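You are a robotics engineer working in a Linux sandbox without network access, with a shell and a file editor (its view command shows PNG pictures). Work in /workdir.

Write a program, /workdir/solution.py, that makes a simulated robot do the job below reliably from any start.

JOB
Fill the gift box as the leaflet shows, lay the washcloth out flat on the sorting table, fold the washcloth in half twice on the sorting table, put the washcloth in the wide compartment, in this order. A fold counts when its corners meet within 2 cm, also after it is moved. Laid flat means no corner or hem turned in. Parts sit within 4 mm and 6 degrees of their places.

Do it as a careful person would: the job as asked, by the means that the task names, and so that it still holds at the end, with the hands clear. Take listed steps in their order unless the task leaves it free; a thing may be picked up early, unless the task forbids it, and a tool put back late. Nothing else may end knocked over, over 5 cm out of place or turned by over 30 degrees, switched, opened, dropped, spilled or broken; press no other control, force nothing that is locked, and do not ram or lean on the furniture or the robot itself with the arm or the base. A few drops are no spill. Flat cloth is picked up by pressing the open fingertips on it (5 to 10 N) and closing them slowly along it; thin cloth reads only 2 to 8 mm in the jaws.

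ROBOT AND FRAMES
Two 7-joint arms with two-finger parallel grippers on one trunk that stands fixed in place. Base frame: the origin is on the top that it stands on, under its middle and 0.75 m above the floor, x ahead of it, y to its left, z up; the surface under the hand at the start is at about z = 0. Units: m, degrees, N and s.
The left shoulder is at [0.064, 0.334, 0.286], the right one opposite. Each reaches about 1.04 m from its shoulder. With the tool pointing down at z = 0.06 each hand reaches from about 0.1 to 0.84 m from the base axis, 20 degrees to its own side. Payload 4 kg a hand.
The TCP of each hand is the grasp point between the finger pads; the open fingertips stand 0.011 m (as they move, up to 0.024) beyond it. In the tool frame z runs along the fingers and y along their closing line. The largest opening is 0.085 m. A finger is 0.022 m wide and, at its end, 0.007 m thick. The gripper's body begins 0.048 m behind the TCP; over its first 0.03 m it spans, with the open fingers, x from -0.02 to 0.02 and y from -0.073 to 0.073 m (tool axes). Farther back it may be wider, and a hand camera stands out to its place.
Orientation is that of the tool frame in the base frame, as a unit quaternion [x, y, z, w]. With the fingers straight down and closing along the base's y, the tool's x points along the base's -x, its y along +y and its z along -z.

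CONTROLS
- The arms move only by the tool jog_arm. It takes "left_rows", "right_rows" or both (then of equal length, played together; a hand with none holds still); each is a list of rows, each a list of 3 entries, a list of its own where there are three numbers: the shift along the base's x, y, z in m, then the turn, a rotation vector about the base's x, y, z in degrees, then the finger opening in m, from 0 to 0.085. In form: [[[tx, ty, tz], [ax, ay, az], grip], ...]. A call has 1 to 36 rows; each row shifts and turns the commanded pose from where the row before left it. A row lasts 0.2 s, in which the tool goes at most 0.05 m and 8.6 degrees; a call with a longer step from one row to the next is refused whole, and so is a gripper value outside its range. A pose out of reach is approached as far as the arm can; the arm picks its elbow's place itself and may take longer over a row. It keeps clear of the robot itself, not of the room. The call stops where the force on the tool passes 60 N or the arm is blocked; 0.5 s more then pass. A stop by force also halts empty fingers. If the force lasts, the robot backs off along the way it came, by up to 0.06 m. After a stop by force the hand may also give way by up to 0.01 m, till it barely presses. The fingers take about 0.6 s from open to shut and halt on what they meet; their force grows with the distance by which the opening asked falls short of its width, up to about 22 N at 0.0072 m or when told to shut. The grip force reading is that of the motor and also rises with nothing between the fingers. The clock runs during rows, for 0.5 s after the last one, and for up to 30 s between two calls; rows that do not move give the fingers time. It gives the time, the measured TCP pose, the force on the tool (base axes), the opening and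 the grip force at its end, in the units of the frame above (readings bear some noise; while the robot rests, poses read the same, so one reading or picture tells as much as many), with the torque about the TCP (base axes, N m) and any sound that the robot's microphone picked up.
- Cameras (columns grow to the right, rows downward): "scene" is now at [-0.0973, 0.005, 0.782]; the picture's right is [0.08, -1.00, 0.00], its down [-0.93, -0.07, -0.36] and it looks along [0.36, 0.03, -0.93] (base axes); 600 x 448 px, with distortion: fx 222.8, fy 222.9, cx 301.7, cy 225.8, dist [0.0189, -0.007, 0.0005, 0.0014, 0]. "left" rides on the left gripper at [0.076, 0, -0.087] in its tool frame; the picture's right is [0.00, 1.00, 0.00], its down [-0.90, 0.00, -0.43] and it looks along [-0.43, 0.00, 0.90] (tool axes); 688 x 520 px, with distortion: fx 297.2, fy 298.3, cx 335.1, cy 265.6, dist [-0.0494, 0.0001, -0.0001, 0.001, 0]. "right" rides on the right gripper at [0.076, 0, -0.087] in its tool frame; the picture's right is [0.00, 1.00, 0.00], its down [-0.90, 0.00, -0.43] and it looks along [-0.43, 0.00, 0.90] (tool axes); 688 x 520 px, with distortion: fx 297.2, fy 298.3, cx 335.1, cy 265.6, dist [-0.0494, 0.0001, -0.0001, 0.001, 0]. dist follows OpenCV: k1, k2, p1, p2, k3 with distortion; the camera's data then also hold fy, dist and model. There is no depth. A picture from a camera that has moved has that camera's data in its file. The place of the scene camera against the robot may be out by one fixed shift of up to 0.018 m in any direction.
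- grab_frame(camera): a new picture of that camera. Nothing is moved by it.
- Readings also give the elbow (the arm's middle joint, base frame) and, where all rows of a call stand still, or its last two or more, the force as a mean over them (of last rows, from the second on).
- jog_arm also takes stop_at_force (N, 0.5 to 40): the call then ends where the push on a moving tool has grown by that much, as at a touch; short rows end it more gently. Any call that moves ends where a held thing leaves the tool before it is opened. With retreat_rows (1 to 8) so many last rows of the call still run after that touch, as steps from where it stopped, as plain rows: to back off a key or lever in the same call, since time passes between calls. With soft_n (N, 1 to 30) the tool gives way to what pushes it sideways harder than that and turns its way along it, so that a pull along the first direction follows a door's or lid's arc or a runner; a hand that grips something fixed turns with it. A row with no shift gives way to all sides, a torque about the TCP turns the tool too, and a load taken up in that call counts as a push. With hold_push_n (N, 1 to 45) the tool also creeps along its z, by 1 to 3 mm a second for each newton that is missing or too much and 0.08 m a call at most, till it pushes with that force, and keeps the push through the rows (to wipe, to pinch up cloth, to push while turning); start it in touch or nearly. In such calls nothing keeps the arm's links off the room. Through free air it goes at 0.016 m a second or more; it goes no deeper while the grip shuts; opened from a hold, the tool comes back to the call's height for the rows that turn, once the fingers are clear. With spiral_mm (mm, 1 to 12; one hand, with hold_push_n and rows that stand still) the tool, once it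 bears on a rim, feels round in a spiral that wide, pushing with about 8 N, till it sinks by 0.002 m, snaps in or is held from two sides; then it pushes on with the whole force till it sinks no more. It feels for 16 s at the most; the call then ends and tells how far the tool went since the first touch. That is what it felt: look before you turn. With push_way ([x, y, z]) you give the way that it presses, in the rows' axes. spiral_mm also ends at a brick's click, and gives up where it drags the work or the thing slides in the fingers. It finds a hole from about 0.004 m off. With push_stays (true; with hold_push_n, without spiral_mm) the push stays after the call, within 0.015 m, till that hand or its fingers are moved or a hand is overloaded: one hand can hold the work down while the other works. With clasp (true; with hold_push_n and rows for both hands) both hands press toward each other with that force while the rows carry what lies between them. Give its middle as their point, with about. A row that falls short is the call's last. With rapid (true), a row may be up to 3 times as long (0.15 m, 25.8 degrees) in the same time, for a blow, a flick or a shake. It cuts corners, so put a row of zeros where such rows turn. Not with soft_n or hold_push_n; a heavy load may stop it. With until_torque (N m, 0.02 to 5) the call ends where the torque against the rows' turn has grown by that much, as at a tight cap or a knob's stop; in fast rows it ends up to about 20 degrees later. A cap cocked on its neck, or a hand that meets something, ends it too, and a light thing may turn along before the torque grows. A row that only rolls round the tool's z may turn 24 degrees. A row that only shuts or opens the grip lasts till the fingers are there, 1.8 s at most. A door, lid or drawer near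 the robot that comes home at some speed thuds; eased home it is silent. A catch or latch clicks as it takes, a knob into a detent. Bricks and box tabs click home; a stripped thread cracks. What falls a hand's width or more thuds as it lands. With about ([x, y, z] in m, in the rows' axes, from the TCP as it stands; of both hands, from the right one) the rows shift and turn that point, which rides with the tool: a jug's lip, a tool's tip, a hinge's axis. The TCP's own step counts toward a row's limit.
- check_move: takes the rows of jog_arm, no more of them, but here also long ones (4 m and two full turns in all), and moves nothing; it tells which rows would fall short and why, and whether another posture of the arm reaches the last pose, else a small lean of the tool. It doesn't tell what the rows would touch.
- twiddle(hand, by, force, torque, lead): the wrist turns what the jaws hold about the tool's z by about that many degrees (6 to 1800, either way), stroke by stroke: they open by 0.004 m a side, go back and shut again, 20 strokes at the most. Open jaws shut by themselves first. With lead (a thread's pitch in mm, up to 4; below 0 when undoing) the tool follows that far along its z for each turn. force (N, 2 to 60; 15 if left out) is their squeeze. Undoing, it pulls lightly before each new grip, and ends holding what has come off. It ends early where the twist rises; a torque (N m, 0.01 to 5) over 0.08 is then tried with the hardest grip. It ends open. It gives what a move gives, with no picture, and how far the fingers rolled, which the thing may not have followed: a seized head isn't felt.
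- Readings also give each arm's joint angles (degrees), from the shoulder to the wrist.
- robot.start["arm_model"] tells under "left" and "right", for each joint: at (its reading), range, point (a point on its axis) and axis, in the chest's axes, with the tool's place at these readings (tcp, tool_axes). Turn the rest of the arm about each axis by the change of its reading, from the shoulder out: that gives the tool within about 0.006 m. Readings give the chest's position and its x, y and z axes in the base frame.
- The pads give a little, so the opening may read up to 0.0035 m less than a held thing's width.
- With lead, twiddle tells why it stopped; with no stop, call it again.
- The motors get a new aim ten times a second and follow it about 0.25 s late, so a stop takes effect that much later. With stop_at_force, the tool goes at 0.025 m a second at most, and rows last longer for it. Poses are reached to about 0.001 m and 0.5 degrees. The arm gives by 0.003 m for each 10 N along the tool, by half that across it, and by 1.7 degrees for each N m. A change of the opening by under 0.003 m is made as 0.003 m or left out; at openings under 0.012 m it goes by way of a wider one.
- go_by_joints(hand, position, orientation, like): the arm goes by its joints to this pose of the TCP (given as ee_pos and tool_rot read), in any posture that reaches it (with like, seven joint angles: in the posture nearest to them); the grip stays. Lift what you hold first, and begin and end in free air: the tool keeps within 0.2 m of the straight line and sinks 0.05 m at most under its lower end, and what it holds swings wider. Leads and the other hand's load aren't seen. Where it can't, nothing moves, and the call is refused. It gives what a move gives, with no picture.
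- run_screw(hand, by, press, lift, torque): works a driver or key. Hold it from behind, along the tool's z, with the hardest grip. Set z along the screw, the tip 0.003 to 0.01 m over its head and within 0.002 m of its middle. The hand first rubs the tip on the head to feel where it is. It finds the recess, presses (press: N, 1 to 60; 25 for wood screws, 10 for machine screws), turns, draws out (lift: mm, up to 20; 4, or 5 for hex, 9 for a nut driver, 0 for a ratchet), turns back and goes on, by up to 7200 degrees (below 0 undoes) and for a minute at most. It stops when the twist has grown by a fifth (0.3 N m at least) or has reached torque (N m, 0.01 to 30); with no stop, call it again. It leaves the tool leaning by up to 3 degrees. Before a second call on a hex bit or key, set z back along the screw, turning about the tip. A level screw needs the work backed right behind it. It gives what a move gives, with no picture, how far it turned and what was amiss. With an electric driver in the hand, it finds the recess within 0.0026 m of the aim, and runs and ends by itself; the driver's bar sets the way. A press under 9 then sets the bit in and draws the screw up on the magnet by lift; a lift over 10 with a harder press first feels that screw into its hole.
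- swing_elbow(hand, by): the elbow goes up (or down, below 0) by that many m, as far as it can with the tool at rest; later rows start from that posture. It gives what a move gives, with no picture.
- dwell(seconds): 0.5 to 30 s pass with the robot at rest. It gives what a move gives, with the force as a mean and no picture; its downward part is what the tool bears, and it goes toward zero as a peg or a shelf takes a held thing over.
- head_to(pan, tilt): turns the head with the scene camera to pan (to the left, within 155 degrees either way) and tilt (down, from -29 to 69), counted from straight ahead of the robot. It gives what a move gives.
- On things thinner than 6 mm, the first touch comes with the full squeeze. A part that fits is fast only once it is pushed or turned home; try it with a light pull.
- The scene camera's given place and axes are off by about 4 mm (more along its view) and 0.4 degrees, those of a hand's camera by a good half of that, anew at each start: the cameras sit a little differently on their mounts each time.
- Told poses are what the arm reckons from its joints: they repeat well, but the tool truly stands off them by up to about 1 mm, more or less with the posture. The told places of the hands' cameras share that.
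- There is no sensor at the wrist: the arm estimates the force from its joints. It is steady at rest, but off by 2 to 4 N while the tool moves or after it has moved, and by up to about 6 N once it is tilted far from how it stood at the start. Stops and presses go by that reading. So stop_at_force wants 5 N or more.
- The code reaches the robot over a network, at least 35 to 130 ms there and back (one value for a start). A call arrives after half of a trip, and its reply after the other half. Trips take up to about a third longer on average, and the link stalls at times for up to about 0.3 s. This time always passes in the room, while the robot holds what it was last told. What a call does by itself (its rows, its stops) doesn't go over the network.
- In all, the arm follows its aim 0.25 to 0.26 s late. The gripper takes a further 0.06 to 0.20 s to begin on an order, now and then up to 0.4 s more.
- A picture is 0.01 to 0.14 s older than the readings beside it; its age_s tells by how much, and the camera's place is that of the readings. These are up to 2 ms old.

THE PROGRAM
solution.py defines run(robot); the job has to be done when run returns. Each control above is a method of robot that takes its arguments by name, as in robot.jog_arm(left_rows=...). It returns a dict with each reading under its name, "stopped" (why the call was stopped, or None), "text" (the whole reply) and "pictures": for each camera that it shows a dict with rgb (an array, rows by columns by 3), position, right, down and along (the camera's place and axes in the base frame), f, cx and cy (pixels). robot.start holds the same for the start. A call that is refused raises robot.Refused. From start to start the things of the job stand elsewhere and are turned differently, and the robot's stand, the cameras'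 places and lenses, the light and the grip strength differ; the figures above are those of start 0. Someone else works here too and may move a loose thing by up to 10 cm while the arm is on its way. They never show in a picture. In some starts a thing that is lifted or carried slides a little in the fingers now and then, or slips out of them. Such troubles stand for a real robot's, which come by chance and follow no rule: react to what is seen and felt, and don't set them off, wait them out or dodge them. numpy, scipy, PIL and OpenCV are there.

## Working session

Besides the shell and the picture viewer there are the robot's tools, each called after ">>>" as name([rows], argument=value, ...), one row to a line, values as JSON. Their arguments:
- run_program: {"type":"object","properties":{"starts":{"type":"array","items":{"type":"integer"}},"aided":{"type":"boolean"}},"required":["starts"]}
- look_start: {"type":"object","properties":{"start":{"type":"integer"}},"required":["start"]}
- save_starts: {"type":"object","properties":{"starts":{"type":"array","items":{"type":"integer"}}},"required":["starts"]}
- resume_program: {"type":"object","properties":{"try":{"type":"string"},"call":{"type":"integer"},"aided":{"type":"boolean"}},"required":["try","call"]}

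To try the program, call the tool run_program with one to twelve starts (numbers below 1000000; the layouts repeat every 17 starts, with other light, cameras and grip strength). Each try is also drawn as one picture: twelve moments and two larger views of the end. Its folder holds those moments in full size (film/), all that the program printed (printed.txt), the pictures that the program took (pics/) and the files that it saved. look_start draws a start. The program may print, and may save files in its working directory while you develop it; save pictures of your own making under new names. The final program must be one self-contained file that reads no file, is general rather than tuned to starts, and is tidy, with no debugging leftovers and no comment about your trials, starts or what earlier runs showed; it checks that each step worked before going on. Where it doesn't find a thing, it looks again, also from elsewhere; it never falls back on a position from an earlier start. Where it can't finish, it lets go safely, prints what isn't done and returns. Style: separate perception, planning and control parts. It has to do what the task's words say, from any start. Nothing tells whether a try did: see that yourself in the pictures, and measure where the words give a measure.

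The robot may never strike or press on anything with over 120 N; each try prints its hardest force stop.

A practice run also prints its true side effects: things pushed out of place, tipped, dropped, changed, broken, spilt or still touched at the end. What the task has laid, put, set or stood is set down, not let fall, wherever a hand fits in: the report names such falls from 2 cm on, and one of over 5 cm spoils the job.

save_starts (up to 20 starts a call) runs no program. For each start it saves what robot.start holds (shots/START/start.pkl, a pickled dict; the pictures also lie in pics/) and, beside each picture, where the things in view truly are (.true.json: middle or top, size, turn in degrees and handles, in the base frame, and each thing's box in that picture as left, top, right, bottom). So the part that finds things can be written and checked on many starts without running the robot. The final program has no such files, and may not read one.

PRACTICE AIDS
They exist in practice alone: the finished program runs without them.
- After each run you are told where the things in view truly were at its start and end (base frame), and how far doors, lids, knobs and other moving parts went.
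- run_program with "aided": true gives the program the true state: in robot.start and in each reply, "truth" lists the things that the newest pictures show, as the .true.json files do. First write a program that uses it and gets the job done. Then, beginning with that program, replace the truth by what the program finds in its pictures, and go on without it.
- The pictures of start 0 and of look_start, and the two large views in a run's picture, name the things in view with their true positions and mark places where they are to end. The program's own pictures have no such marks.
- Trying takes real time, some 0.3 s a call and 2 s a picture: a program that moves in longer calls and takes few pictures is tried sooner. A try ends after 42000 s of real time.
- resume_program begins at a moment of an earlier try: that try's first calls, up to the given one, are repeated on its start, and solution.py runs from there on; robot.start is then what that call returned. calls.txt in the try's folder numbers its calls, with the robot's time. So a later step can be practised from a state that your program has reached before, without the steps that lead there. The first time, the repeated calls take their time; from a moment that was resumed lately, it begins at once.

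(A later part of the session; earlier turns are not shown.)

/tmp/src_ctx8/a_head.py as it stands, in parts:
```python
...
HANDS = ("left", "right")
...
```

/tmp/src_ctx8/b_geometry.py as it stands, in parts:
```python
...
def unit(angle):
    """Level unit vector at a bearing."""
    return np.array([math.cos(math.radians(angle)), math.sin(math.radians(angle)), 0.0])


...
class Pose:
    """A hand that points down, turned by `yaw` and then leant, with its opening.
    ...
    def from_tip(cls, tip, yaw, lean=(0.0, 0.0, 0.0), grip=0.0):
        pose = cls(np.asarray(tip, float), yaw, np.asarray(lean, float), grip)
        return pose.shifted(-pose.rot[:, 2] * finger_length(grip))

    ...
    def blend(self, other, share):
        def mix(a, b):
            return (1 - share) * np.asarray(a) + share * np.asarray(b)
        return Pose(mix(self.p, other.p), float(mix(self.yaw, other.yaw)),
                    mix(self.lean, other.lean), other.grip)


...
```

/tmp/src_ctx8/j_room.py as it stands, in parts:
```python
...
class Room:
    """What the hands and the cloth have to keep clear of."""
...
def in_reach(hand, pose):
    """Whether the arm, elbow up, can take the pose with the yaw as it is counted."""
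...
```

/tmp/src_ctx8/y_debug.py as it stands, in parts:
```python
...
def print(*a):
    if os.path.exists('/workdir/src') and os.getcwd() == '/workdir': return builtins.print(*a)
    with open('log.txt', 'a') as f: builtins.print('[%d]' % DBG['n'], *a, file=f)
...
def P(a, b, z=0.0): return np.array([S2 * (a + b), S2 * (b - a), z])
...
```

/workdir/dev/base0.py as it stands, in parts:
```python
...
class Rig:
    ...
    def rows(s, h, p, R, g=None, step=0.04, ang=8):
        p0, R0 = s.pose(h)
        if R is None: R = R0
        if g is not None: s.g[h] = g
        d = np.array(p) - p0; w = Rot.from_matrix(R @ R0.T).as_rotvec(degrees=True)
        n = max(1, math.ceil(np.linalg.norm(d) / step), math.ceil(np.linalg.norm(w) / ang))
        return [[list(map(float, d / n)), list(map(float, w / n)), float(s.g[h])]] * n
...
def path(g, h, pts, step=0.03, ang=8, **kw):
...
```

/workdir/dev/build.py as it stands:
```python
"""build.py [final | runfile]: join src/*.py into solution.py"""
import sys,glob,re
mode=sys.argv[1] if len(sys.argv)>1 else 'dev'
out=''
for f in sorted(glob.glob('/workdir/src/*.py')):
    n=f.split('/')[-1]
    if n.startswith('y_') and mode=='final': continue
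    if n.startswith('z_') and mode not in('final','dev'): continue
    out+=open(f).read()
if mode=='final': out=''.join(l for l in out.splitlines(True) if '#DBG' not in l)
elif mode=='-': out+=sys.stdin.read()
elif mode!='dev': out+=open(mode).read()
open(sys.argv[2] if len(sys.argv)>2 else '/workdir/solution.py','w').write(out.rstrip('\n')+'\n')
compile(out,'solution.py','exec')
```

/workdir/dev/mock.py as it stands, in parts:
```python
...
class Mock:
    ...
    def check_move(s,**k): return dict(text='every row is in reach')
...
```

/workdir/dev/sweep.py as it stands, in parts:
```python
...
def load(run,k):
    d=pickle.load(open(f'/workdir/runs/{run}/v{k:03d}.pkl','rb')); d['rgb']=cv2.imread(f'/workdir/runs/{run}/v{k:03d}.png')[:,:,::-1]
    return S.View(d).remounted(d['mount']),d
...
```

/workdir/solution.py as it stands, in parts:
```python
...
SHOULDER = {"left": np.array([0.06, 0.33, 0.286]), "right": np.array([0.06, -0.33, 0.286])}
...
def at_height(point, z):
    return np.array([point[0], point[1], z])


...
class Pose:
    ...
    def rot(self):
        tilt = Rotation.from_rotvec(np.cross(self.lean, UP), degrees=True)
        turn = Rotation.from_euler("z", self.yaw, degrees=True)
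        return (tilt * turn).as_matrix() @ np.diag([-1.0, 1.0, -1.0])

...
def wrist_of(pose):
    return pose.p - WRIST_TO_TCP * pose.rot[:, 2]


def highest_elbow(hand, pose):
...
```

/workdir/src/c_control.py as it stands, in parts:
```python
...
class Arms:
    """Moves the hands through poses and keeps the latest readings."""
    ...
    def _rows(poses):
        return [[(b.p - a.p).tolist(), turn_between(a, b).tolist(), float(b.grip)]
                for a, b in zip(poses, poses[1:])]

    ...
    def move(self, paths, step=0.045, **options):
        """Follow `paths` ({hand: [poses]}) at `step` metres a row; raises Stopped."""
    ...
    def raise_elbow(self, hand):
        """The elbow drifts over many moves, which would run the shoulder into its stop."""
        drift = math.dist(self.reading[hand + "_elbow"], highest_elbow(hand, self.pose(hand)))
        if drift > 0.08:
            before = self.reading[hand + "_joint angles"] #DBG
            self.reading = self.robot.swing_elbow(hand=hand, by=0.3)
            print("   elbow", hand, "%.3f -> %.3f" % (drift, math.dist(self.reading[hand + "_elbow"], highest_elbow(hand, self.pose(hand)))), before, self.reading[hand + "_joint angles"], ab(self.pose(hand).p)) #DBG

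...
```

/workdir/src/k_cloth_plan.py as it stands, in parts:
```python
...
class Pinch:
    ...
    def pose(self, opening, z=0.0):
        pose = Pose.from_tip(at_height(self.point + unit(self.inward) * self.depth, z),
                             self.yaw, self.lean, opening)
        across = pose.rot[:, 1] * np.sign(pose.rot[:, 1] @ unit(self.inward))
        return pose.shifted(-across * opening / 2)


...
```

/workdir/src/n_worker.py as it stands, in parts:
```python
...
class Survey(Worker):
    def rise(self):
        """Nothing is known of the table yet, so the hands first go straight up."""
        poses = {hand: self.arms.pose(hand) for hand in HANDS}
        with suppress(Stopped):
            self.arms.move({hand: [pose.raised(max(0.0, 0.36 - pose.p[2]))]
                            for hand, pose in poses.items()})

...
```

```bash
cd /workdir; cat src/y_debug.py src/z_main.py dev/run_cloth.py tmp/head.py; cat tmp/r9.py; cat tmp/r7.py; cat dev/lg.sh
```

```text
import pickle, os
DBG = dict(n=0, truth={}, verbose=False)
S2 = math.sqrt(.5)
import builtins
def print(*a):
    if os.path.exists('/workdir/src') and os.getcwd() == '/workdir': return builtins.print(*a)
    with open('log.txt', 'a') as f: builtins.print('[%d]' % DBG['n'], *a, file=f)
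def ab(p): return np.round([S2 * (p[0] - p[1]), S2 * (p[0] + p[1]), p[2]], 3).tolist()
def P(a, b, z=0.0): return np.array([S2 * (a + b), S2 * (b - a), z])
def note_truth(reading):
    seen = {}
    for t in reading.get('truth') or []: seen.setdefault(t['name'], []).append(t)
    DBG['truth'].update(seen)
def log_picture(arms, camera, reply):
    DBG['n'] += 1; note_truth(reply); DBG['pic'] = reply['pictures'][camera]
    p = dict(reply['pictures'][camera]); rgb = p.pop('rgb')
    cv2.imwrite('v%03d.png' % DBG['n'], rgb[:, :, ::-1])
    pickle.dump(dict(p, truth=reply.get('truth'), camera=camera, mount=arms.mount[camera], cast=arms.cast[camera], t=arms.reading['t']), open('v%03d.pkl' % DBG['n'], 'wb'))
def log_jog(arms, steps, trouble):
    if DBG['verbose'] or (trouble and 'force on' not in trouble and 'grown' not in trouble):
        for h in steps:
            q = arms.pose(h)
            print('   jog', h, 't', arms.reading['t'], ab(q.p), 'goal', ab(steps[h][-1].p), 'yaw %.0f/%.0f' % (q.yaw, steps[h][-1].yaw), 'F', arms.force(h), 'op', arms.opening(h), (trouble or '')[:110])
        if trouble and 'short' in trouble: print('    ', [l[:250] for l in arms.reading['text'].split('\n') if 'reach' in l])
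def true_corners():
    t = DBG['truth'].get('washcloth')
    return np.array(t[0]['own_corners']) if t else None
def true_gap(p):
    C = true_corners()
    if C is None: return ''
    d = np.linalg.norm((C - p)[:, :2], axis=1); return 'c%d:%.0fmm' % (d.argmin(), d.min() * 1000)
def true_cloth():
    t = DBG['truth'].get('washcloth')
    return ('open %.2f top %.3f' % (t[0]['lies_open'], t[0]['top_z']), [ab(c) for c in t[0]['own_corners']]) if t else ''
def fold_report():
    t = DBG['truth']['washcloth'][0]; C = np.array([ab(c) for c in t['own_corners']])
    D = np.linalg.norm(C[:, None] - C[None], axis=2); H = np.linalg.norm((C[:, None] - C[None])[..., :2], axis=2); near = D < 0.1
    return 'gap3d %.3f xy %.3f top %.3f' % (D[near].max(), H[near].max(), t['top_z']), C.tolist()
def gaps():
    r, C = fold_report(); C = np.array(C); C = C[np.argsort(C[:, 2])]
    if np.ptp(C[:, 0]) > 0.15:
        W, E = C[C[:, 0] < C[:, 0].mean()], C[C[:, 0] > C[:, 0].mean()]
        return r + ' W %s E %s' % tuple((np.r_[X[1, :2] - X[0, :2], X[1, 2]] * 1000).round().astype(int).tolist() for X in (W, E))
    C = np.array(fold_report()[1]); k = DBG.get('order') or [0, 1, 2, 3]
    return r + ' ' + str(((C[k] - [*C[k[0], :2], 0]) * 1000).round().astype(int).tolist())
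def note_order(cloth):
    L = cloth.to_local(true_corners()); DBG['order'] = [int(np.argmax(L[:, :2] @ d)) for d in ((-1, -1), (-1, 1), (1, 1), (1, -1))]
def log_outline(arms, hand, outline):
    v = View(DBG['pic']); im = cv2.convertScaleAbs(v.rgb[:, :, ::-1].copy(), alpha=1.3)
    if outline is not None:
        for c in outline.corners:
            q = tuple(v.project(c.point).astype(int).tolist()); cv2.circle(im, q, 6, (0, 255, 255), 1); cv2.putText(im, '%.0f' % c.angle, (q[0] + 6, q[1]), 0, 0.45, (0, 255, 255), 1)
    if true_corners() is not None:
        for c in true_corners(): cv2.circle(im, tuple(v.project(c).astype(int).tolist()), 2, (0, 255, 0), -1)
    cv2.imwrite('o%03d.jpg' % DBG['n'], im)
def true_leaflet(room):
    L = DBG['truth']['gift leaflet'][0]; room.leaflet = Frame(at_height(L['centre'], 0) - unit(L['yaw'] + 90) * 0.0965, L['yaw'])
def true_room(robot):
    room = Room(); note_truth(robot.start); T = DBG['truth']
    if 'gift box' not in T: T['gift box'] = [dict(centre=[0.327, -0.419, 0], yaw=-45)]
    L = T['gift leaflet'][0]; room.leaflet = Frame(at_height(L['centre'], 0) - unit(L['yaw'] + 90) * 0.0965, L['yaw'])
    B = T['gift box'][0]; room.box = Frame(at_height(B['centre'], 0), B['yaw'])
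    return room


def true_part(part, frame):
    ts = DBG['truth'].get(part.name)
    if not ts: return ''
    c = frame.at(0, 0, -part.height / 2); t = min(ts, key=lambda t: math.dist(t['centre'], c)); d = (np.array(t['centre']) - c) * 1e3
    return '%s y%.1f t%s/%.1f@%.0f' % (np.round([S2 * (d[0] - d[1]), S2 * (d[0] + d[1]), d[2]], 1).tolist(), 0 if part.colour else wrap(t['yaw'] - frame.yaw, 180), t.get('tilt'), frame.tilt, bearing(frame.lean) + 45)
def true_in_hand(part, grasp, frame, arms):
    now = arms.pose('right'); nom = grasp.pose(frame); R = now.rot @ nom.rot.T
    up = R @ frame.axes[2]
    f = Frame(now.p + R @ (frame.origin - nom.p), bearing(R @ frame.axes[0]), unit(bearing(up)) * math.degrees(math.acos(min(1, up[2]))))
    pickle.dump((part.name, part.length, part.colour, f.origin, f.yaw, f.lean, grasp.along), open('h%03d.pkl' % DBG['n'], 'wb'))
    return true_part(part, f) + ' op %.4f' % arms.opening('right')


def run(robot):
    arms, room = Arms(robot), Room()
    survey, box, cloth = Survey(arms, room), BoxWork(arms, room), ClothWork(arms, room)
    try:
        survey.rise()
        survey.find_leaflet()
        survey.park("left")
        survey.find_box()
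        box.look_around()
        survey.adjust_left_camera()
        rows = survey.read_leaflet()
        survey.park("left")
        box.fill(plan_parts(rows))
        box.park("right")
        print("BOX DONE", arms.reading["t"]) #DBG
        cloth.pack()
    except Failed as trouble:
        print("Not done:", trouble)
    print("end", arms.reading["t"]) #DBG


def run(robot):
    arms, room = Arms(robot), Room()
    survey, w = Survey(arms, room), ClothWork(arms, room)
    try:
        survey.rise()
        survey.find_leaflet()
        survey.park("left")
        survey.find_box()
        survey.park("right")
        survey.adjust_left_camera()
        w.pack()
    except Failed as e:
        print('FAILED', e)
    except Exception:
        import traceback; print('CRASH', traceback.format_exc())
    print('end', arms.reading['t'])


def setup113(robot):
    arms, room = Arms(robot), Room()
    arms.mount["left"] = np.array([1.23e-03, 6.4e-04, 4.4e-05, -2.57e-03, -3.73e-03, 9.99e-03])
    arms.mount["right"] = np.array([0.00389, -0.00154, -0.00395, -0.00251, -0.00958, 0.01088])
    room.box = Frame(np.array([0.327, -0.419, 0]), -45)
    room.leaflet = Frame(np.array([0.394, -0.023, 0]) - unit(49) * 0.0965, -41)
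    w = ClothWork(arms, room); w.make_room()
    return arms, room, w

def stereo(w, target, yaw):
    base = plan_view(w.room, "left", target, 0.17, [yaw])
    for shift in ((0, 0), (0.035, 0), (-0.035, 0), (0, 0.03)):
        w.look_from("left", base.shifted(P(*shift)))
    print("stereo", ab(target), fold_report())


def variant(V):
    n = int(open('/workdir/tmp/count').read()); open('/workdir/tmp/count', 'w').write(str(n + 1)); print(V[n]); return V[n]



def setup_from(robot, run, upto=10 ** 6):
    import glob
    arms, room, T = Arms(robot), Room(), {}
    for f in sorted(glob.glob('/workdir/runs/%s/v*.pkl' % run))[:upto]:
        p = pickle.load(open(f, 'rb'))
        arms.mount[p['camera']], arms.cast[p['camera']] = p['mount'], p['cast']
        for t in p['truth'] or []: T[t['name']] = t
    L, B = T['gift leaflet'], T['gift box']
    room.leaflet = Frame(at_height(L['centre'], 0) - unit(L['yaw'] + 90) * 0.0965, L['yaw'])
    room.box = Frame(at_height(B['centre'], 0), B['yaw'])
    w = ClothWork(arms, room)
    w.lane, w.spread = plan_lane(room), plan_spread(room); w.strip = plan_strip(room, w.spread)
    return arms, room, w

def order_by_height():
    C = true_corners(); b, t = int(C[:, 2].argmin()), int(C[:, 2].argmax())
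    if (t - b) % 4 == 1: DBG['order'] = [b, (b - 1) % 4, (b + 2) % 4, t]
    elif (t - b) % 4 == 3: DBG['order'] = [b, (b + 1) % 4, (b + 2) % 4, t]
    else: print("order?", C.tolist())

def tuck(w, V):
    arms, room, box = w.arms, w.room, w.room.box
    for over in V["overs"]:
        arms.look("right"); C = box.to_local(true_corners()); m = C.mean(0)
        goal = np.array([-0.086 - over, -0.0325 - over, 0])
        def at(p, z): return wound("right", Pose.from_tip(box.at(p[0] + V["inset"], p[1] + V["inset"], BOX_FLOOR + z), box.yaw + V["yaw"], grip=V["grip"]))
        print("room", round(room.clearance(at(goal, V["z"]), inside=True), 3), "from", np.round(m, 3))
        w.travel("right", at(m, 0.06)); arms.go("right", at(m, V["z"]), step=0.012); F = arms.force("right")
        arms.go("right", at(goal, V["z"]), at(goal, V["z"]), step=0.006); arms.look("right")
        print("pushed", over, gaps().split("xy")[1], F, arms.force("right"))
        arms.go("right", at(goal, 0.03), at(goal, 0.09), step=0.012)
        w.look_at("right", box.at(0, WIDE_MIDDLE), 0.25, (45, 135, 225))
        print("free", gaps().split("xy")[1], np.round(box.to_local(true_corners()[DBG["order"][0]]), 3).tolist(), ab(DBG["truth"]["gift box"][0]["centre"]))

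def run(robot):
    run, V = variant(eval(open('/workdir/tmp/jobs').read()))
    arms, room, w = setup_from(robot, run)
    try:
        w.park("right"); o = w.survey("left", w.strip.at(0.05, 0.065), 0.26, 0.02); order_by_height()
        w.stow(o); tuck(w, V)
    except Exception:
        import traceback; print('CRASH', traceback.format_exc()[-300:])

BASE = dict(d=0.045, lean=15, aside=0.0, lift=((0, 0.05), (0, 0.11), (0.03, 0.17)),
            path=[(-0.1, 0.165), (-0.07, 0.15), (-0.055, 0.125), (-0.02, 0.09), (0.003, 0.05), (0.014, 0.025), (0.02, 0.02), (0.034, 0.02)], unpinch=True)
def stow_x(w, outline, V):
    arms, room, box = w.arms, w.room, w.room.box
    pad, sides = cloth_frame(outline, w.strip.yaw); w.park("left")
    pinch = plan_pinch(room, "right", pad.at(sides[0] / 2, V["aside"]), pad.yaw + 180, None, V["lean"], (0,), depth=V["d"], opening=V["d"] + 0.014, height=0.05)
    pinch = w.pinch("right", pinch, corner=False)
    def rep(t): arms.look("right"); print(t, gaps().split("top")[1][6:], "z %.4f op %.4f" % (arms.pose("right").tip[2], arms.opening("right")))
    start = arms.pose("right").tip; yaw = pinch.yaw + wrap(box.yaw - pad.yaw)
    def at(tip, yaw, lean): return plan_pose(room, "right", tip, yaw, lean, margin=-1)
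    arms.go("right", *[at(at_height(start, z) + unit(pad.yaw) * u, pinch.yaw, pinch.lean) for u, z in V["lift"]], step=0.02)
    poses = [at(box.at(u + 0.045 - V["d"], WIDE_MIDDLE + V["aside"], z), yaw, unit(box.yaw) * l) for u, z, l in V["path"]]
    print("yaw %.0f" % pinch.yaw, "room", [round(float(room.clearance(p, inside=True)), 3) for p in poses[-3:]], round(room.clearance(poses[-1].opened(0.04), inside=True), 3))
    arms.go("right", *poses[:3], step=0.02)
    arms.go("right", *poses[3:], step=0.012)
    rep("down")
    if V["unpinch"]:
        last = poses[-1]; d = Pinch(last.tip + unit(box.yaw) * V["d"], box.yaw + 180, last.yaw, last.lean, V["d"])
        ps = [d.pose(o, last.tip[2] + 0.1 * o) for o in (0.02, 0.028, 0.028)]
        arms.go("right", *ps, ps[-1].raised(0.03), ps[-1].raised(0.09))
    else: w.let_go("right", opening=0.04)
    w.look_at("right", box.at(0, WIDE_MIDDLE), 0.25, (45, 135, 225))
    print("  STOWED", gaps(), np.round(box.to_local(true_corners()[DBG["order"][0]]), 3).tolist())

def run(robot):
    V = BASE | variant(eval(open('/workdir/tmp/jobs').read()))
    arms, room, w = setup_from(robot, V["run"])
    try:
        w.park("right"); o = w.survey("left", w.strip.at(0.05, 0.065), 0.26, 0.02); order_by_height(); print("table", gaps())
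        stow_x(w, o, V)
    except Exception:
        import traceback; print('CRASH', traceback.format_exc())
#!/bin/bash
# lg.sh run start [width]
echo "== $2"; grep -v -E "^\[[0-9]+\] (box|  strip|lane|   hang|   elbow|  tips|  edge|  tip)" runs/$1_start$2/log.txt | sed -E "s/np.float64//g; s/\('open ([0-9.]+) top [0-9.]+', .*\]\]\)/open \1/; s/lean \[ ?-?0\. +-?0\. +0\.\] //; s/\{'left': \((-?[0-9]+)[^}]*\}/\1/; s/; the commanded.*//; s/ +/ /g" | cut -c1-${3:-200}
```

```bash
cd /workdir; cat src/b_geometry.py
```

```text
# ======================================================================================
# Geometry
# ======================================================================================

UP = np.array([0.0, 0.0, 1.0])


def unit(angle):
    """Level unit vector at a bearing."""
    return np.array([math.cos(math.radians(angle)), math.sin(math.radians(angle)), 0.0])


def bearing(vector):
    return math.degrees(math.atan2(vector[1], vector[0]))


def wrap(angle, period=360.0):
    return (angle + period / 2) % period - period / 2


def at_height(point, z):
    return np.array([point[0], point[1], z])


def span(a, b):
    """Level distance between two points."""
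    return math.hypot(a[0] - b[0], a[1] - b[1])


def crossing(a, along_a, b, along_b):
    """Where two level lines meet."""
    return a + along_a * np.cross(b - a, along_b)[2] / (np.cross(along_a, along_b)[2] or 1e-9)


@dataclass
class Frame:
    """A frame with u along its yaw, v to the left of that and z up.

    `lean` is a level vector: the way its z leans, as long as the angle.
    """
    origin: np.ndarray
    yaw: float
    lean: np.ndarray = (0.0, 0.0, 0.0)

    @property
    def tilt(self):
        return math.hypot(*self.lean)

    @property
    def axes(self):
        level = np.array([unit(self.yaw), unit(self.yaw + 90), UP])
        if not self.tilt:
            return level
        return Rotation.from_rotvec(np.cross(UP, self.lean), degrees=True).apply(level)

    def moved(self, shift, turn=0.0, pitch=0.0, roll=0.0):
        """Shifted along its own axes, turned, and leant toward its u and its v."""
        return Frame(self.to_base(shift), self.yaw + turn,
                     self.lean + pitch * unit(self.yaw) + roll * unit(self.yaw + 90))

    def carried(self, old, new):
        """Where this frame gets to when what it stands on goes from `old` to `new`."""
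        return Frame(new.to_base(old.to_local(self.origin)), self.yaw + new.yaw - old.yaw, self.lean)

    def at(self, u, v, z=0.0):
        return self.to_base(np.array([u, v, z]))

    def to_base(self, points):
        return self.origin + np.asarray(points) @ self.axes

    def to_local(self, points):
        return (np.asarray(points) - self.origin) @ self.axes.T


def finger_length(opening):
    """How far the fingertips stand beyond the TCP."""
    return 0.024 - 0.013 * (opening / WIDE_OPEN) ** 2


@dataclass
class Pose:
    """A hand that points down, turned by `yaw` and then leant, with its opening.

    The camera sits on the side opposite to `yaw` and the fingers close square to it.
    `lean` is a level vector: the way the fingers point, as long as their angle.
    """
    p: np.ndarray
    yaw: float
    lean: np.ndarray = (0.0, 0.0, 0.0)
    grip: float = 0.0

    @property
    def rot(self):
        tilt = Rotation.from_rotvec(np.cross(self.lean, UP), degrees=True)
        turn = Rotation.from_euler("z", self.yaw, degrees=True)
        return (tilt * turn).as_matrix() @ np.diag([-1.0, 1.0, -1.0])

    @property
    def tip(self):
        return self.p + self.rot[:, 2] * finger_length(self.grip)

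    @classmethod
    def from_tip(cls, tip, yaw, lean=(0.0, 0.0, 0.0), grip=0.0):
        pose = cls(np.asarray(tip, float), yaw, np.asarray(lean, float), grip)
        return pose.shifted(-pose.rot[:, 2] * finger_length(grip))

    @classmethod
    def from_rotation(cls, p, rot, near_yaw, grip):
        way = rot[:, 2]
        lean = unit(bearing(way)) * math.degrees(math.acos(np.clip(-way[2], -1, 1)))
        upright = Rotation.from_rotvec(np.cross(UP, lean), degrees=True).apply(rot[:, 0])
        return cls(np.array(p, float), near_yaw + wrap(bearing(-upright) - near_yaw), lean, grip)

    def shifted(self, by):
        return replace(self, p=self.p + by)

    def raised(self, by):
        return self.shifted(UP * by)

    def opened(self, grip):
        return replace(self, grip=grip)

    def blend(self, other, share):
        def mix(a, b):
            return (1 - share) * np.asarray(a) + share * np.asarray(b)
        return Pose(mix(self.p, other.p), float(mix(self.yaw, other.yaw)),
                    mix(self.lean, other.lean), other.grip)


def turn_between(a, b):
    return Rotation.from_matrix(b.rot @ a.rot.T).as_rotvec(degrees=True)


def wrist_of(pose):
    return pose.p - WRIST_TO_TCP * pose.rot[:, 2]


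def highest_elbow(hand, pose):
    arm = wrist_of(pose) - SHOULDER[hand]
    length = np.linalg.norm(arm)
    along = arm / length
    across = UP - along * along[2]
    part = min(UPPER_ARM, (length ** 2 + UPPER_ARM ** 2 - FOREARM ** 2) / (2 * length))
    return (SHOULDER[hand] + along * part
            + across / np.linalg.norm(across) * math.sqrt(UPPER_ARM ** 2 - part ** 2))


def wrist_bearing(hand, pose):
    """Bearing of the wrist from the shoulder; the yaw has one turn of travel from there."""
    return bearing(wrist_of(pose) - SHOULDER[hand])


def wound(hand, pose):
    """The same pose with its yaw counted within the travel of the last joint."""
    start = wrist_bearing(hand, pose)
    return replace(pose, yaw=start + (pose.yaw - start) % 360)
```

```bash
cd /workdir; for s in 126 129 131 132 122; do dev/lg.sh 065 $s 210 | grep -v -E "pinched|apex|trail length|felt" | head -70; done | cut -c1-230 | head -190
```

```text
== 126
[7] survey t 30.8 area 0.29 flat False open 0.28
[17] jog right t 134.2 [0.255, 0.061, 0.028] goal [0.256, 0.061, 0.012] yaw 144/144 F [-0.5 -1. -1.2] op 0.0382 the right arm fell short
[17] ['right hand out of reach, approached as far as the arm can: row 2 (row 2: the arm would meet the other arm; short by 0.015 m and 0.0 degrees)']
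[17] Flattening starts over: the right arm fell short
[17] jog left t 136.0 [0.138, -0.112, 0.077] goal [0.137, -0.111, 0.1] yaw 54/54 F [ 0.6 -0.4 -1.3] op 0.0254 the left arm fell short
[17] ['left hand out of reach, approached as far as the arm can: row 3 (row 3: the arm would meet the other arm; short by 0.024 m and 0.0 degrees)']
[18] survey t 150.6 area 0.46 flat False open 0.47
[26] jog right t 230.3 [0.238, 0.066, 0.026] goal [0.238, 0.066, 0.012] yaw 155/155 F [-0.9 0.1 0.6] op 0.0374 the right arm fell short
[26] ['right hand out of reach, approached as far as the arm can: row 2 (row 2: the arm would meet the other arm; short by 0.014 m and 0.0 degrees)']
[26] Flattening starts over: the right arm fell short
[26] jog left t 231.5 [0.138, -0.11, 0.064] goal [0.138, -0.11, 0.1] yaw 54/54 F [ 0. -0.5 -2. ] op 0.0254 the left arm fell short
[26] ['left hand out of reach, approached as far as the arm can: row 3 (row 3: the arm would meet the other arm; short by 0.036 m and 0.0 degrees)']
[27] survey t 241.5 area 0.52 flat False open 0.52
[32] Flattening starts over: no corner of the cloth is in sight
[32] jog left t 285.7 [0.137, -0.111, 0.078] goal [0.137, -0.111, 0.1] yaw 54/54 F [-0.9 -0.3 -0.8] op 0.0246 the left arm fell short
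[32] ['left hand out of reach, approached as far as the arm can: row 3 (row 3: the arm would meet the other arm; short by 0.022 m and 0.0 degrees)']
[33] survey t 295.0 area 0.68 flat False open 0.67
[43] unwind right [-30.0, 19.2, 45.4, 93.6, -14.0, 73.1, 32.8]
[43] -> [-62.2, 16.4, 0.9, 92.2, -0.2, 71.6, 18.1]
[44] survey t 428.1 area 1.02 flat True open 1.00
[47] lower left [-0.027, 0.013, 0.004] c2:2mm
[48] lower right [-0.02, -0.009, 0.004] c3:3mm
[48] Folding starts over: no room to carry the cloth
[49] survey t 460.8 area 0.44 flat False open 0.44
[52] survey t 500.4 area 0.61 flat False open 0.61
[58] unwind right [-28.8, 19.2, 46.7, 93.7, -14.3, 73.1, 33.2]
[58] -> [-62.3, 16.2, 1.1, 92.4, -0.4, 71.3, 18.6]
[59] survey t 599.5 area 1.03 flat True open 1.00
[62] lower left [0.019, -0.001, 0.004] c3:1mm
[63] lower right [0.022, 0.008, 0.004] c2:4mm
[64] lower left [-0.002, 0.0, -0.0] c3:3mm
[65] lower right [-0.001, -0.001, -0.0] c2:4mm
[66] FOLD rect [0.2763 0.1359] area 0.0357 gap3d 0.020 xy 0.015 top 0.022 W [-2, -6, 10] E [-13, -7, 22]
[68] lower left [0.01, 0.0, 0.004] c0:6mm
[69] lower left [0.002, 0.001, 0.0] c0:4mm
[70] FOLD rect [0.1382 0.1328] area 0.0175 gap3d 0.020 xy 0.012 top 0.039 [[0, 0, 3], [-3, -5, 7], [-6, -6, 11], [2, 3, 23]]
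[72] STOWED gap3d 0.022 xy 0.021 top 0.047 [[0, 0, 13], [-7, -3, 17], [-12, -2, 21], [8, -7, 30]] [-0.052, -0.007, 0.013]
[76] end 686.1
== 129
[7] survey t 31.6 area 0.29 flat False open 0.28
[18] Flattening starts over: no side corner landed in the open
[18] unwind right [-29.0, 19.6, 47.0, 93.3, -14.7, 73.7, 33.2]
[18] -> [-62.5, 16.2, 0.8, 92.4, -0.4, 71.3, 18.7]
[20] survey t 175.9 area 0.65 flat False open 0.63
[20] check: left hand would fall short: row 4, 5, 6, 7, 8, 9, 10, 11, 12, 13, 14, 15, 16, 17, 18, 19, 20, 21, 22 (row 4: the arm would meet the other arm; short by 0.008 m and 5.0 degrees; another posture of th
[20] check: left hand would fall short: row 5, 6, 7, 8, 9, 10, 11, 12, 13, 14, 15, 16, 17, 18, 19, 20, 21, 22, 23, 24 (row 5: the arm would meet the other arm; short by 0.006 m and 5.0 degrees; another posture 
[23] jog left t 217.0 [0.366, 0.091, 0.403] goal [0.369, 0.092, 0.409] yaw 81/81 F [-1.4 -0.7 -1.1] op 0.0 stopped in row 13 (left hand): the held thing left the tool
[23] Flattening starts over: stopped in row 13 (left hand): the held thing left the tool
[24] survey t 222.3 area 0.20 flat False open 0.18
[33] survey t 337.4 area 1.00 flat False open 0.99
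[39] jog left t 400.9 [0.129, -0.021, 0.308] goal [0.117, -0.122, 0.298] yaw -29/-29 F [-2.1 0.8 -0.8] op 0.004 the left arm fell short
[39] jog right t 400.9 [0.366, -0.049, 0.307] goal [0.367, -0.137, 0.297] yaw 111/111 F [ 0.7 -0.2 1.3] op 0.0045 the left arm fell short
[39] ['left hand out of reach, approached as far as the arm can: row 5 (row 5: the arm would meet the other arm; short by 0.014 m and 1.0 degrees)']
[39] Flattening starts over: the left arm fell short
[39] jog right t 410.0 [0.603, -0.247, 0.243] goal [0.672, -0.318, 0.28] yaw 130/135 F [ 0.4 -1. 0.6] op 0.0848 the right arm fell short
[39] ['right hand out of reach, approached as far as the arm can: row 10 (row 10: joint 1 at its end (1 is at the shoulder); short by 0.021 m and 1.0 degrees)']
[39] jog right t 411.8 [0.605, -0.247, 0.244] goal [0.672, -0.318, 0.28] yaw 130/135 F [ 0.8 -0.4 1.7] op 0.0848 the right arm fell short
[39] ['right hand out of reach, approached as far as the arm can: row 1 (row 1: joint 1 at its end (1 is at the shoulder); short by 0.034 m and 2.0 degrees)']
[39] unwind right [-175.7, -31.1, -89.9, 108.8, -31.8, 73.9, 45.7]
[39] -> [-62.4, 16.2, 0.7, 92.5, -0.3, 71.3, 18.1]
[40] survey t 421.1 area 0.40 flat False open 0.39
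[50] jog left t 535.2 [0.128, -0.022, 0.309] goal [0.117, -0.122, 0.298] yaw -29/-29 F [-2.6 1.8 -0.7] op 0.0051 the left arm fell short
[50] jog right t 535.2 [0.365, -0.049, 0.308] goal [0.367, -0.137, 0.297] yaw 111/111 F [1.2 0.4 0.8] op 0.0024 the left arm fell short
[50] ['left hand out of reach, approached as far as the arm can: row 5 (row 5: the arm would meet the other arm; short by 0.013 m and 1.0 degrees)']
[50] Flattening starts over: the left arm fell short
[50] jog right t 544.0 [0.602, -0.245, 0.243] goal [0.672, -0.318, 0.28] yaw 130/135 F [ 0.1 -0.1 1.6] op 0.0848 the right arm fell short
[50] ['right hand out of reach, approached as far as the arm can: row 10 (row 10: joint 1 at its end (1 is at the shoulder); short by 0.022 m and 1.0 degrees)']
[50] jog right t 545.6 [0.604, -0.246, 0.244] goal [0.672, -0.318, 0.28] yaw 130/135 F [ 0. -0.4 1.3] op 0.0848 the right arm fell short
[50] ['right hand out of reach, approached as far as the arm can: row 1 (row 1: joint 1 at its end (1 is at the shoulder); short by 0.034 m and 1.0 degrees)']
[50] unwind right [-175.7, -31.1, -89.8, 108.8, -31.8, 74.3, 45.8]
[50] -> [-62.9, 16.2, 0.2, 92.5, -0.1, 71.2, 17.9]
[51] survey t 554.8 area 0.56 flat False open 0.56
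[56] survey t 597.4 area 1.01 flat True open 1.00
[59] lower left [-0.016, 0.006, 0.004] c0:1mm
[60] lower right [-0.014, -0.01, 0.004] c1:1mm
[60] Folding starts over: no room to carry the cloth
[61] survey t 630.1 area 0.52 flat False open 0.52
[64] survey t 669.5 area 0.57 flat False open 0.57
[78] jog left t 831.8 [0.154, 0.016, 0.246] goal [0.166, 0.06, 0.314] yaw -8/-29 F [-0.3 1.6 -2.7] op 0.0029 stopped in row 10 (right hand): the held thing left the tool
[78] jog right t 831.8 [0.34, 0.034, 0.243] goal [0.368, 0.045, 0.314] yaw 123/111 F [ 1.3 -0.6 0.9] op 0.0 stopped in row 10 (right hand): the held thing left the tool
[78] Flattening starts over: stopped in row 10 (right hand): the held thing left the tool
[79] survey t 842.6 area 0.37 flat False open 0.35
[85] jog left t 906.8 [0.13, 0.056, 0.105] goal [0.136, 0.125, 0.032] yaw -15/-4 F [-1.7 -0.8 -0.3] op 0.0 stopped in row 15 (left hand): the held thing left the tool
[85] jog right t 906.8 [0.375, 0.041, 0.104] goal [0.378, 0.107, 0.032] yaw 97/86 F [ 0.2 -1.2 1.4] op 0.0029 stopped in row 15 (left hand): the held thing left the tool
[85] Flattening starts over: stopped in row 15 (left hand): the held thing left the tool
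[87] survey t 921.1 area 0.89 flat False open 0.89
[87] check: left hand would fall short: row 6, 7, 8, 9, 10, 11, 12, 13, 14, 15, 16, 17, 18, 19, 20, 21 (row 6: the arm would meet the other arm; short by 0.014 m and 8.0 degrees; another posture of the arm reac
[97] Flattening starts over: no corner came free
[99] survey t 1066.1 area 0.38 flat False open 0.38
[108] survey t 1169.9 area 1.02 flat True open 1.00
[111] lower left [0.005, 0.008, 0.004] c0:0mm
[112] lower right [0.008, 0.008, 0.004] c1:2mm
[113] lower left [-0.001, -0.0, 0.0] c0:1mm
[114] lower right [-0.0, -0.001, 0.0] c1:3mm
[115] FOLD rect [0.2755 0.1352] area 0.0355 gap3d 0.020 xy 0.019 top 0.018 W [-7, 0, 7] E [-15, -12, 14]
[117] lower left [-0.015, 0.022, 0.004] c0:2mm
[119] CRASH Traceback (most recent call last):
 File "solution.py", line 2263, in run
 w.pack()
 ~~~~~~^^
 File "solution.py", line 2167, in pack
 return self.stow(self.check_fold(self.strip.at(0.05, 0.065), 0.02, (0.165, 0.165)))
 ~~~~~~~~~~~~~~~^^^^^^^^^^^^^^^^^^^^^^^^^^^^^^^^^^^^^^^^^^^^^^^^^^
 File "solution.py", line 2135, in check_fold
 print(" FOLD rect", np.round(sides, 4), "area %.4f" % outline.area, gaps()) #DBG
 ~~~~^^
 File "solution.py", line 2215, in gaps
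 return r + ' W %s E %s' % tuple((np.r_[X[1, :2] - X[0, :2], X[1, 2]] * 1000).round().astype(int).tolist() for X in (W, E))
== 131
[8] survey t 43.1 area 0.26 flat False open 0.25
[19] Flattening starts over: no corner of the cloth is in sight
[20] survey t 169.6 area 0.70 flat False open 0.66
[27] survey t 240.9 area 0.88 flat False open 0.86
[30] survey t 274.7 area 0.89 flat False open 0.87
[41] survey t 417.2 area 0.99 flat False open 0.97
[44] survey t 451.4 area 1.00 flat False open 0.98
[51] survey t 524.1 area 1.00 flat False open 0.98
[58] survey t 601.0 area 1.02 flat True open 1.00
[61] lower left [-0.016, 0.013, 0.004] c0:1mm
[62] lower right [-0.016, -0.005, 0.004] c3:0mm
[62] jog left t 624.0 [0.092, 0.04, 0.068] goal [0.093, 0.033, 0.053] yaw 79/79 F [ 0.7 -0.5 0.5] op 0.0043 the left arm fell short
[62] jog right t 624.0 [0.307, -0.007, 0.073] goal [0.307, -0.014, 0.058] yaw 169/169 F [0.6 0.3 0.9] op 0.0036 the left arm fell short
[62] ['left hand out of reach, approached as far as the arm can: row 9 (row 9: the arm would meet the other arm; short by 0.007 m and 4.0 degrees)', 'right hand out of reach, approached as far as the arm can: r
[62] Folding starts over: the left arm fell short
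[62] jog left t 625.4 [0.092, 0.04, 0.068] goal [0.092, 0.04, 0.1] yaw 79/79 F [-0.8 -1.1 0.4] op 0.0247 the left arm fell short
[62] ['left hand out of reach, approached as far as the arm can: row 3 (row 3: the arm would meet the other arm; short by 0.032 m and 0.0 degrees)']
[63] survey t 633.0 area 0.53 flat False open 0.52
[66] survey t 668.5 area 0.48 flat False open 0.47
[71] Flattening starts over: the cloth slipped out of the fingers
[71] jog right t 730.4 [0.348, 0.03, 0.063] goal [0.349, 0.03, 0.063] yaw 66/66 F [0.8 0.4 0.6] op 0.0055 stopped in row 13 (left hand): the held thing left the tool
[72] survey t 740.3 area 0.35 flat False open 0.34
[81] survey t 842.6 area 1.03 flat True open 1.00
[84] lower left [-0.009, 0.007, 0.004] c0:1mm
[85] lower right [-0.006, -0.003, 0.004] c3:0mm
[86] lower left [-0.001, -0.001, 0.0] c0:1mm
[87] lower right [0.0, -0.0, 0.0] c3:1mm
[87] jog left t 870.0 [0.083, 0.007, 0.041] goal [0.078, 0.005, 0.122] yaw 81/81 F [ 0.2 -0.4 -0.6] op 0.0305 stopped in row 4 (left hand): the arm was blocked (arm near the robot's body)
[87] jog right t 870.0 [0.324, -0.025, 0.043] goal [0.326, -0.029, 0.122] yaw 171/171 F [-0.2 -0.1 1.1] op 0.0305 stopped in row 4 (left hand): the arm was blocked (arm near the robot's body)
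[87] Folding starts over: stopped in row 4 (left hand): the arm was blocked (arm near the robot's body)
[88] survey t 879.3 area 0.53 flat False open 0.53
[91] survey t 913.7 area 0.54 flat False open 0.52
[92] jog left t 924.9 [0.373, 0.047, 0.255] goal [0.36, 0.105, 0.409] yaw 146/84 F [0.4 0.5 0.4] op 0.0 stopped in row 8 (left hand): the held thing left the tool
[92] Flattening starts over: stopped in row 8 (left hand): the held thing left the tool
[93] survey t 931.3 area 0.52 flat False open 0.51
[95] unwind right [82.7, -19.9, 136.6, 93.4, 14.2, 72.4, 6.6]
[95] -> [-61.9, 16.3, 1.4, 92.2, -0.3, 71.6, 18.2]
[96] survey t 977.6 area 0.53 flat False open 0.52
[105] survey t 1088.6 area 0.93 flat False open 0.91
[105] check: left hand would fall short: row 10, 11, 12, 13, 14, 15, 16 (row 10: the arm would meet the other arm; short by 0.004 m and 2.0 degrees; another posture of the arm reaches the last pose)
[111] jog left t 1155.7 [0.149, 0.109, 0.067] goal [0.153, 0.14, 0.032] yaw -13/-7 F [ 0.5 -0.6 -0.3] op 0.0024 stopped in row 17 (right hand): the held thing left the tool
[111] jog right t 1155.7 [0.391, 0.078, 0.067] goal [0.394, 0.11, 0.032] yaw 88/83 F [ 0.4 -1.1 -0.8] op 0.0 stopped in row 17 (right hand): the held thing left the tool
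[111] Flattening starts over: stopped in row 17 (right hand): the held thing left the tool
[112] survey t 1166.2 area 0.93 flat False open 0.91
[115] survey t 1199.8 area 1.02 flat True open 1.00
[118] lower left [-0.014, 0.007, 0.004] c2:1mm
[119] lower right [-0.013, -0.007, 0.004] c3:1mm
[119] Folding starts over: no room to carry the cloth
[119] FAILED the washcloth is not folded and packed
[119] end 1227.2
== 132
[0] jog left t 1.1 [0.439, 0.32, 0.353] goal [0.439, 0.32, 0.36] yaw 0/0 F [-0.5 0. 0.8] op 0.0851 the left arm fell short
[0] jog right t 1.1 [0.616, -0.116, 0.36] goal [0.616, -0.116, 0.36] yaw 0/0 F [ 1.1 -0.4 -1. ] op 0.0851 the left arm fell short
[0] ['left hand out of reach, approached as far as the arm can: row 1 (row 1: joint 6 at its end (1 is at the shoulder); short by 0.007 m and 0.0 degrees)']
[8] survey t 44.5 area 0.35 flat False open 0.34
[15] survey t 133.3 area 0.75 flat False open 0.74
[15] jog left t 137.7 [0.344, -0.104, 0.29] goal [0.352, -0.115, 0.096] yaw 168/177 F [-0.7 0.4 2.9] op 0.0381 the left arm fell short
[15] ['left hand out of reach, approached as far as the arm can: row 16 (row 16: joint 4, 6 at its end (1 is at the shoulder); short by 0.003 m and 2.0 degrees)']
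[20] Flattening starts over: no side corner landed in the open
[20] unwind right [98.1, -16.9, 158.6, 92.9, 6.7, 71.4, 14.2]
[20] -> [-61.4, 16.2, 1.9, 92.4, -0.3, 71.3, 18.2]
[21] survey t 205.7 area 0.40 flat False open 0.40
[26] Flattening starts over: no side corner landed in the open
[27] survey t 262.5 area 0.39 flat False open 0.39
[29] Flattening starts over: no corner came free
[30] survey t 295.8 area 0.44 flat False open 0.44
[37] survey t 371.6 area 0.99 flat False open 0.98
[44] survey t 462.0 area 1.02 flat True open 1.00
[47] lower left [-0.011, 0.016, 0.004] c0:1mm
[48] lower right [-0.008, 0.005, 0.004] c3:2mm
[49] lower left [-0.001, 0.001, -0.0] c0:3mm
[50] lower right [0.001, -0.001, 0.0] c3:0mm
[50] jog left t 492.0 [0.074, -0.009, 0.044] goal [0.073, -0.011, 0.123] yaw 92/92 F [-0.1 -2.5 3.7] op 0.03 the left arm fell short
[50] jog right t 492.0 [0.326, -0.003, 0.062] goal [0.326, -0.003, 0.122] yaw 182/182 F [-1.4 0.3 -0.5] op 0.03 the left arm fell short
[50] ["left hand out of reach, approached as far as the arm can: row 5 (row 5: the arm would meet the robot's body; short by 0.02 m and 0.0 degrees)"]
[50] Folding starts over: the left arm fell short
[50] jog left t 493.6 [0.075, -0.01, 0.045] goal [0.074, -0.009, 0.1] yaw 92/92 F [-0.6 -1.1 2.6] op 0.0252 the left arm fell short
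[50] ["left hand out of reach, approached as far as the arm can: row 3 (row 3: the arm would meet the robot's body; short by 0.027 m and 0.0 degrees)"]
[50] jog left t 498.9 [0.074, -0.009, 0.046] goal [0.234, 0.027, 0.293] yaw 92/45 F [-1.2 -0.7 2. ] op 0.0252 the left arm fell short
[50] ["left hand out of reach, approached as far as the arm can: row 1 (row 1: the arm would meet the robot's body; short by 0.021 m and 0.0 degrees)"]
```

```bash
cd /workdir; cat > tmp/r10.py <<'EOF'

def run(robot):
    arms, room = Arms(robot), Room()
    Survey(arms, room).rise()
    arms.move({"left": [Pose(P(0.2, 0.2, 0.36), 45)], "right": [Pose(P(0.45, 0.05, 0.36), 135)]})
    arms.move({"left": [Pose(P(0.1, 0.08, 0.27), 45)], "right": [Pose(P(0.38, 0.1, 0.27), 135)]})
    for h in HANDS: arms.raise_elbow(h)
    print(arms.reading["left_joint angles"], arms.reading["right_joint angles"])
    rng = np.random.default_rng(1); out = []
    def rnd(hand, lo, hi):
        while True:
            a, b, z, yaw, way, size = rng.uniform([*lo, 0, 0], [*hi, 360, 25])
            p = Pose.from_tip(P(a, b, z if rng.random() < 0.5 else 0.02), yaw, unit(way) * size)
            if in_reach(hand, p): return p
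    for k in range(700):
        goal = {"left": rnd("left", (0.04, -0.17, 0.02, -40), (0.25, 0.12, 0.35, 150)), "right": rnd("right", (0.22, -0.12, 0.02, 60), (0.42, 0.14, 0.33, 220))}
        steps = {h: [arms.pose(h).blend(goal[h], s) for s in np.linspace(0, 1, 25)] for h in HANDS}
        text = robot.check_move(**{h + "_rows": arms._rows(steps[h]) for h in HANDS})["text"]
        out.append(({h: [(p.p, p.yaw, p.lean, p.grip) for p in steps[h]] for h in HANDS}, text))
    pickle.dump(out, open("pairs.pkl", "wb"))
    print(arms.reading["t"])
EOF
cat tmp/head.py tmp/r10.py | python3 dev/build.py - ; ls shots | head -30; ls dev; python3 - <<'EOF'
import pickle,glob
p=pickle.load(open(sorted(glob.glob('/workdir/runs/065_start126/v*.pkl'))[-1],'rb'))
print([t for t in p['truth'] if t['name']=='washcloth'])
EOF
```

```text
0
1
10
11
12
13
14
15
16
2
3
4
5
6
7
8
9
base0.py
build.py
callof.sh
crop.py
data.py
layouts.py
lg.sh
mk.sh
mock.py
mont.py
run_box.py
run_cloth.py
run_flat.py
sub.py
sweep.py
[{'name': 'washcloth', 'centre': [0.368, -0.389, 0.023], 'corners': [[0.458, -0.385, 0.026], [0.374, -0.296, 0.02], [0.274, -0.38, 0.021], [0.373, -0.479, 0.021]], 'top_z': 0.047, 'own_corners': [[0.276, -0.384, 0.017], [0.274, -0.38, 0.021], [0.284, -0.397, 0.03], [0.284, -0.387, 0.013]], 'lies_open': 0.27}]
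```

>>> run_program(starts=[0], aided=true)

```text
start 0: the program ran to its end; ended at 93 s after 703 calls; force stops 0; side effects: none; picture: runs/082_start0/film.png
truly, at the start (base frame, m): long strip middle [0.566, -0.481, 0.028], turned -45.0 degrees; short strip middle [0.495, -0.552, 0.028], turned -45.0 degrees; short strip middle [0.53, -0.516, 0.028], turned -45.0 degrees; pink jar middle [0.453, -0.598, 0.04], turned -7.0 degrees; yellow jar middle [0.417, -0.744, 0.037], turned 25.0 degrees; green jar middle [0.4, -0.544, 0.04], turned -32.0 degrees; purple jar middle [0.346, -0.598, 0.04], turned -107.0 degrees; orange jar middle [0.539, -0.68, 0.037], turned 95.0 degrees; blue jar middle [0.4, -0.651, 0.04], turned -82.0 degrees; washcloth middle [0.089, -0.157, 0.021], its own corners [[0.121, -0.195, 0.003], [0.082, -0.085, 0.005], [0.023, -0.172, 0.03], [0.092, -0.267, 0.003]], 28% lying open; sorting table top [0.362, -0.189, 0.0], turned -45.0 degrees; wide compartment top [0.365, -0.381, 0.01], turned -45.0 degrees; gift leaflet middle [0.389, -0.051, 0.133], turned -35.0 degrees; gift board middle [0.407, -0.499, 0.01], turned -45.0 degrees; gift box middle [0.327, -0.419, 0.031], turned -45.0 degrees; teal t-shirt middle [0.606, -0.788, 0.037], its own corners (two of the hem, then the upper outer ends) [[0.662, -0.845, 0.002], [0.602, -0.801, 0.001], [0.638, -0.688, 0.001], [0.586, -0.885, 0.001]], the middle of its top edge [0.556, -0.72, 0.005], 19% lying open
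truly, at the end (base frame, m): long strip middle [0.566, -0.481, 0.028], turned -45.0 degrees; short strip middle [0.495, -0.552, 0.028], turned -45.0 degrees; short strip middle [0.53, -0.516, 0.028], turned -45.0 degrees; pink jar middle [0.453, -0.598, 0.04], turned -7.0 degrees; yellow jar middle [0.417, -0.744, 0.037], turned 25.0 degrees; green jar middle [0.4, -0.544, 0.04], turned -32.0 degrees; purple jar middle [0.346, -0.598, 0.04], turned -107.0 degrees; orange jar middle [0.539, -0.68, 0.037], turned 95.0 degrees; blue jar middle [0.4, -0.651, 0.04], turned -82.0 degrees; washcloth middle [0.089, -0.157, 0.021], its own corners [[0.121, -0.195, 0.003], [0.082, -0.085, 0.005], [0.023, -0.172, 0.03], [0.092, -0.267, 0.003]], 28% lying open; sorting table top [0.362, -0.189, 0.0], turned -45.0 degrees; wide compartment top [0.365, -0.381, 0.01], turned -45.0 degrees; gift leaflet middle [0.389, -0.051, 0.133], turned -35.0 degrees; gift box middle [0.327, -0.419, 0.031], turned -45.0 degrees; gift board middle [0.407, -0.499, 0.01], turned -45.0 degrees
```

```bash
cd /workdir; cat dev/layouts.py | head -40; cat > tmp/fit_arms.py <<'EOF'
import sys,re,pickle,collections; sys.path.insert(0,'/workdir')
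from solution import *
D=pickle.load(open('runs/082_start0/pairs.pkl','rb'))
def seg(a,b,n=12): return np.linspace(a,b,n)
def parts(h,p):
    e=highest_elbow(h,p); w=wrist_of(p)
    return dict(post=seg(at_height(SHOULDER[h],0),SHOULDER[h]),up=seg(SHOULDER[h],e,24),fore=seg(e,w,20),wrist=seg(w,p.p-0.1*p.rot[:,2],14))
reasons=collections.Counter(); rows=[]
for steps,text in D:
    S={h:[Pose(*p) for p in steps[h]] for h in HANDS}
    fails=re.findall(r'(left|right) hand would fall short: row (\d+)[^(]*\(row \d+: ([^;]*);',text)
    first=min(fails,key=lambda f:int(f[1])) if fails else None
    reasons[(first[0],first[2]) if first else 'ok']+=1
    k=int(first[1]) if first else 24
    rows.append((first[2] if first else 'ok',first[0] if first else '',{h:S[h][k] for h in HANDS}))
print(reasons)
pickle.dump([(a,b,{h:(p.p,p.yaw,p.lean,p.grip) for h,p in c.items()}) for a,b,c in rows],open('tmp/pairs2.pkl','wb'))
res=collections.defaultdict(list); okd=collections.defaultdict(list)
for why,h,Q in rows:
    L,R=parts('left',Q['left']),parts('right',Q['right'])
    d={(a,b):np.linalg.norm(L[a][:,None]-R[b][None],axis=2).min() for a in L for b in R}
    k=min(d,key=d.get)
    if 'other arm' in why: res[k].append(d[k])
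    elif why=='ok': okd[k].append(d[k])
for k in res: print('fail',k,len(res[k]),np.round(np.percentile(res[k],[0,10,50,90,97,100]),3))
for k in okd: print('ok',k,len(okd[k]),np.round(np.percentile(okd[k],[0,3,10,50]),3))
EOF
python3 tmp/fit_arms.py
```

```text
import json,glob,numpy as np,sys
sys.path.insert(0,'/workdir/dev')
from base0 import AB
def truth(s):
    T={}
    for f in sorted(glob.glob(f'/workdir/shots/{s}/pics/*.true.json')):
        j=json.load(open(f))
        for t in (j if isinstance(j,list) else j.get('things',j)):
            T.setdefault(t['name'],[])
            if not any(o.get('centre')==t.get('centre') for o in T[t['name']]): T[t['name']].append(t)
    return T
def layout(s):
    T=truth(s); L=T['gift leaflet'][0]; c=AB(L['centre']); ang=np.radians(L['yaw']+45)
    u=np.array([np.cos(ang),np.sin(ang)]); n=np.array([-u[1],u[0]])
    f0=c[:2]-n*0.0965-u*0.21
    return dict(f0=f0,f1=f0+u*0.42,box=AB(T['gift box'][0]['centre'])[:2] if 'gift box' in T else np.array([0.528,-0.065]),cloth=AB(T['washcloth'][0]['centre'])[:2],T=T)
if __name__=='__main__':
  for s in range(17):
    l=layout(s); bx=l['box']
    print(s,'foot',l['f0'].round(3),l['f1'].round(3),'box wall a %.3f end b %.3f'%(bx[0]-0.089,bx[1]+0.1425),'cloth',l['cloth'].round(2))
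Counter({'ok': 534, ('left', 'the arm would meet the other arm'): 90, ('left', "the arm would meet the robot's body"): 55, ('right', 'the arm would meet the other arm'): 16, ('right', "the arm would meet the robot's body"): 5})
fail ('fore', 'up') 30 [0.048 0.073 0.098 0.129 0.138 0.143]
fail ('wrist', 'up') 22 [0.038 0.054 0.1   0.14  0.148 0.148]
fail ('wrist', 'post') 9 [0.121 0.122 0.138 0.152 0.157 0.159]
fail ('wrist', 'fore') 11 [0.07  0.076 0.089 0.137 0.139 0.14 ]
fail ('wrist', 'wrist') 12 [0.06  0.064 0.091 0.095 0.097 0.098]
fail ('fore', 'fore') 9 [0.076 0.082 0.098 0.104 0.106 0.106]
fail ('fore', 'wrist') 13 [0.066 0.073 0.085 0.112 0.116 0.117]
ok ('fore', 'wrist') 70 [0.004 0.069 0.09  0.169]
ok ('wrist', 'wrist') 103 [0.023 0.043 0.086 0.174]
ok ('wrist', 'up') 79 [0.048 0.098 0.124 0.175]
ok ('fore', 'up') 105 [0.014 0.063 0.083 0.156]
ok ('wrist', 'fore') 37 [0.013 0.025 0.061 0.181]
ok ('fore', 'fore') 48 [0.012 0.017 0.03  0.124]
ok ('wrist', 'post') 92 [0.112 0.126 0.139 0.207]
```

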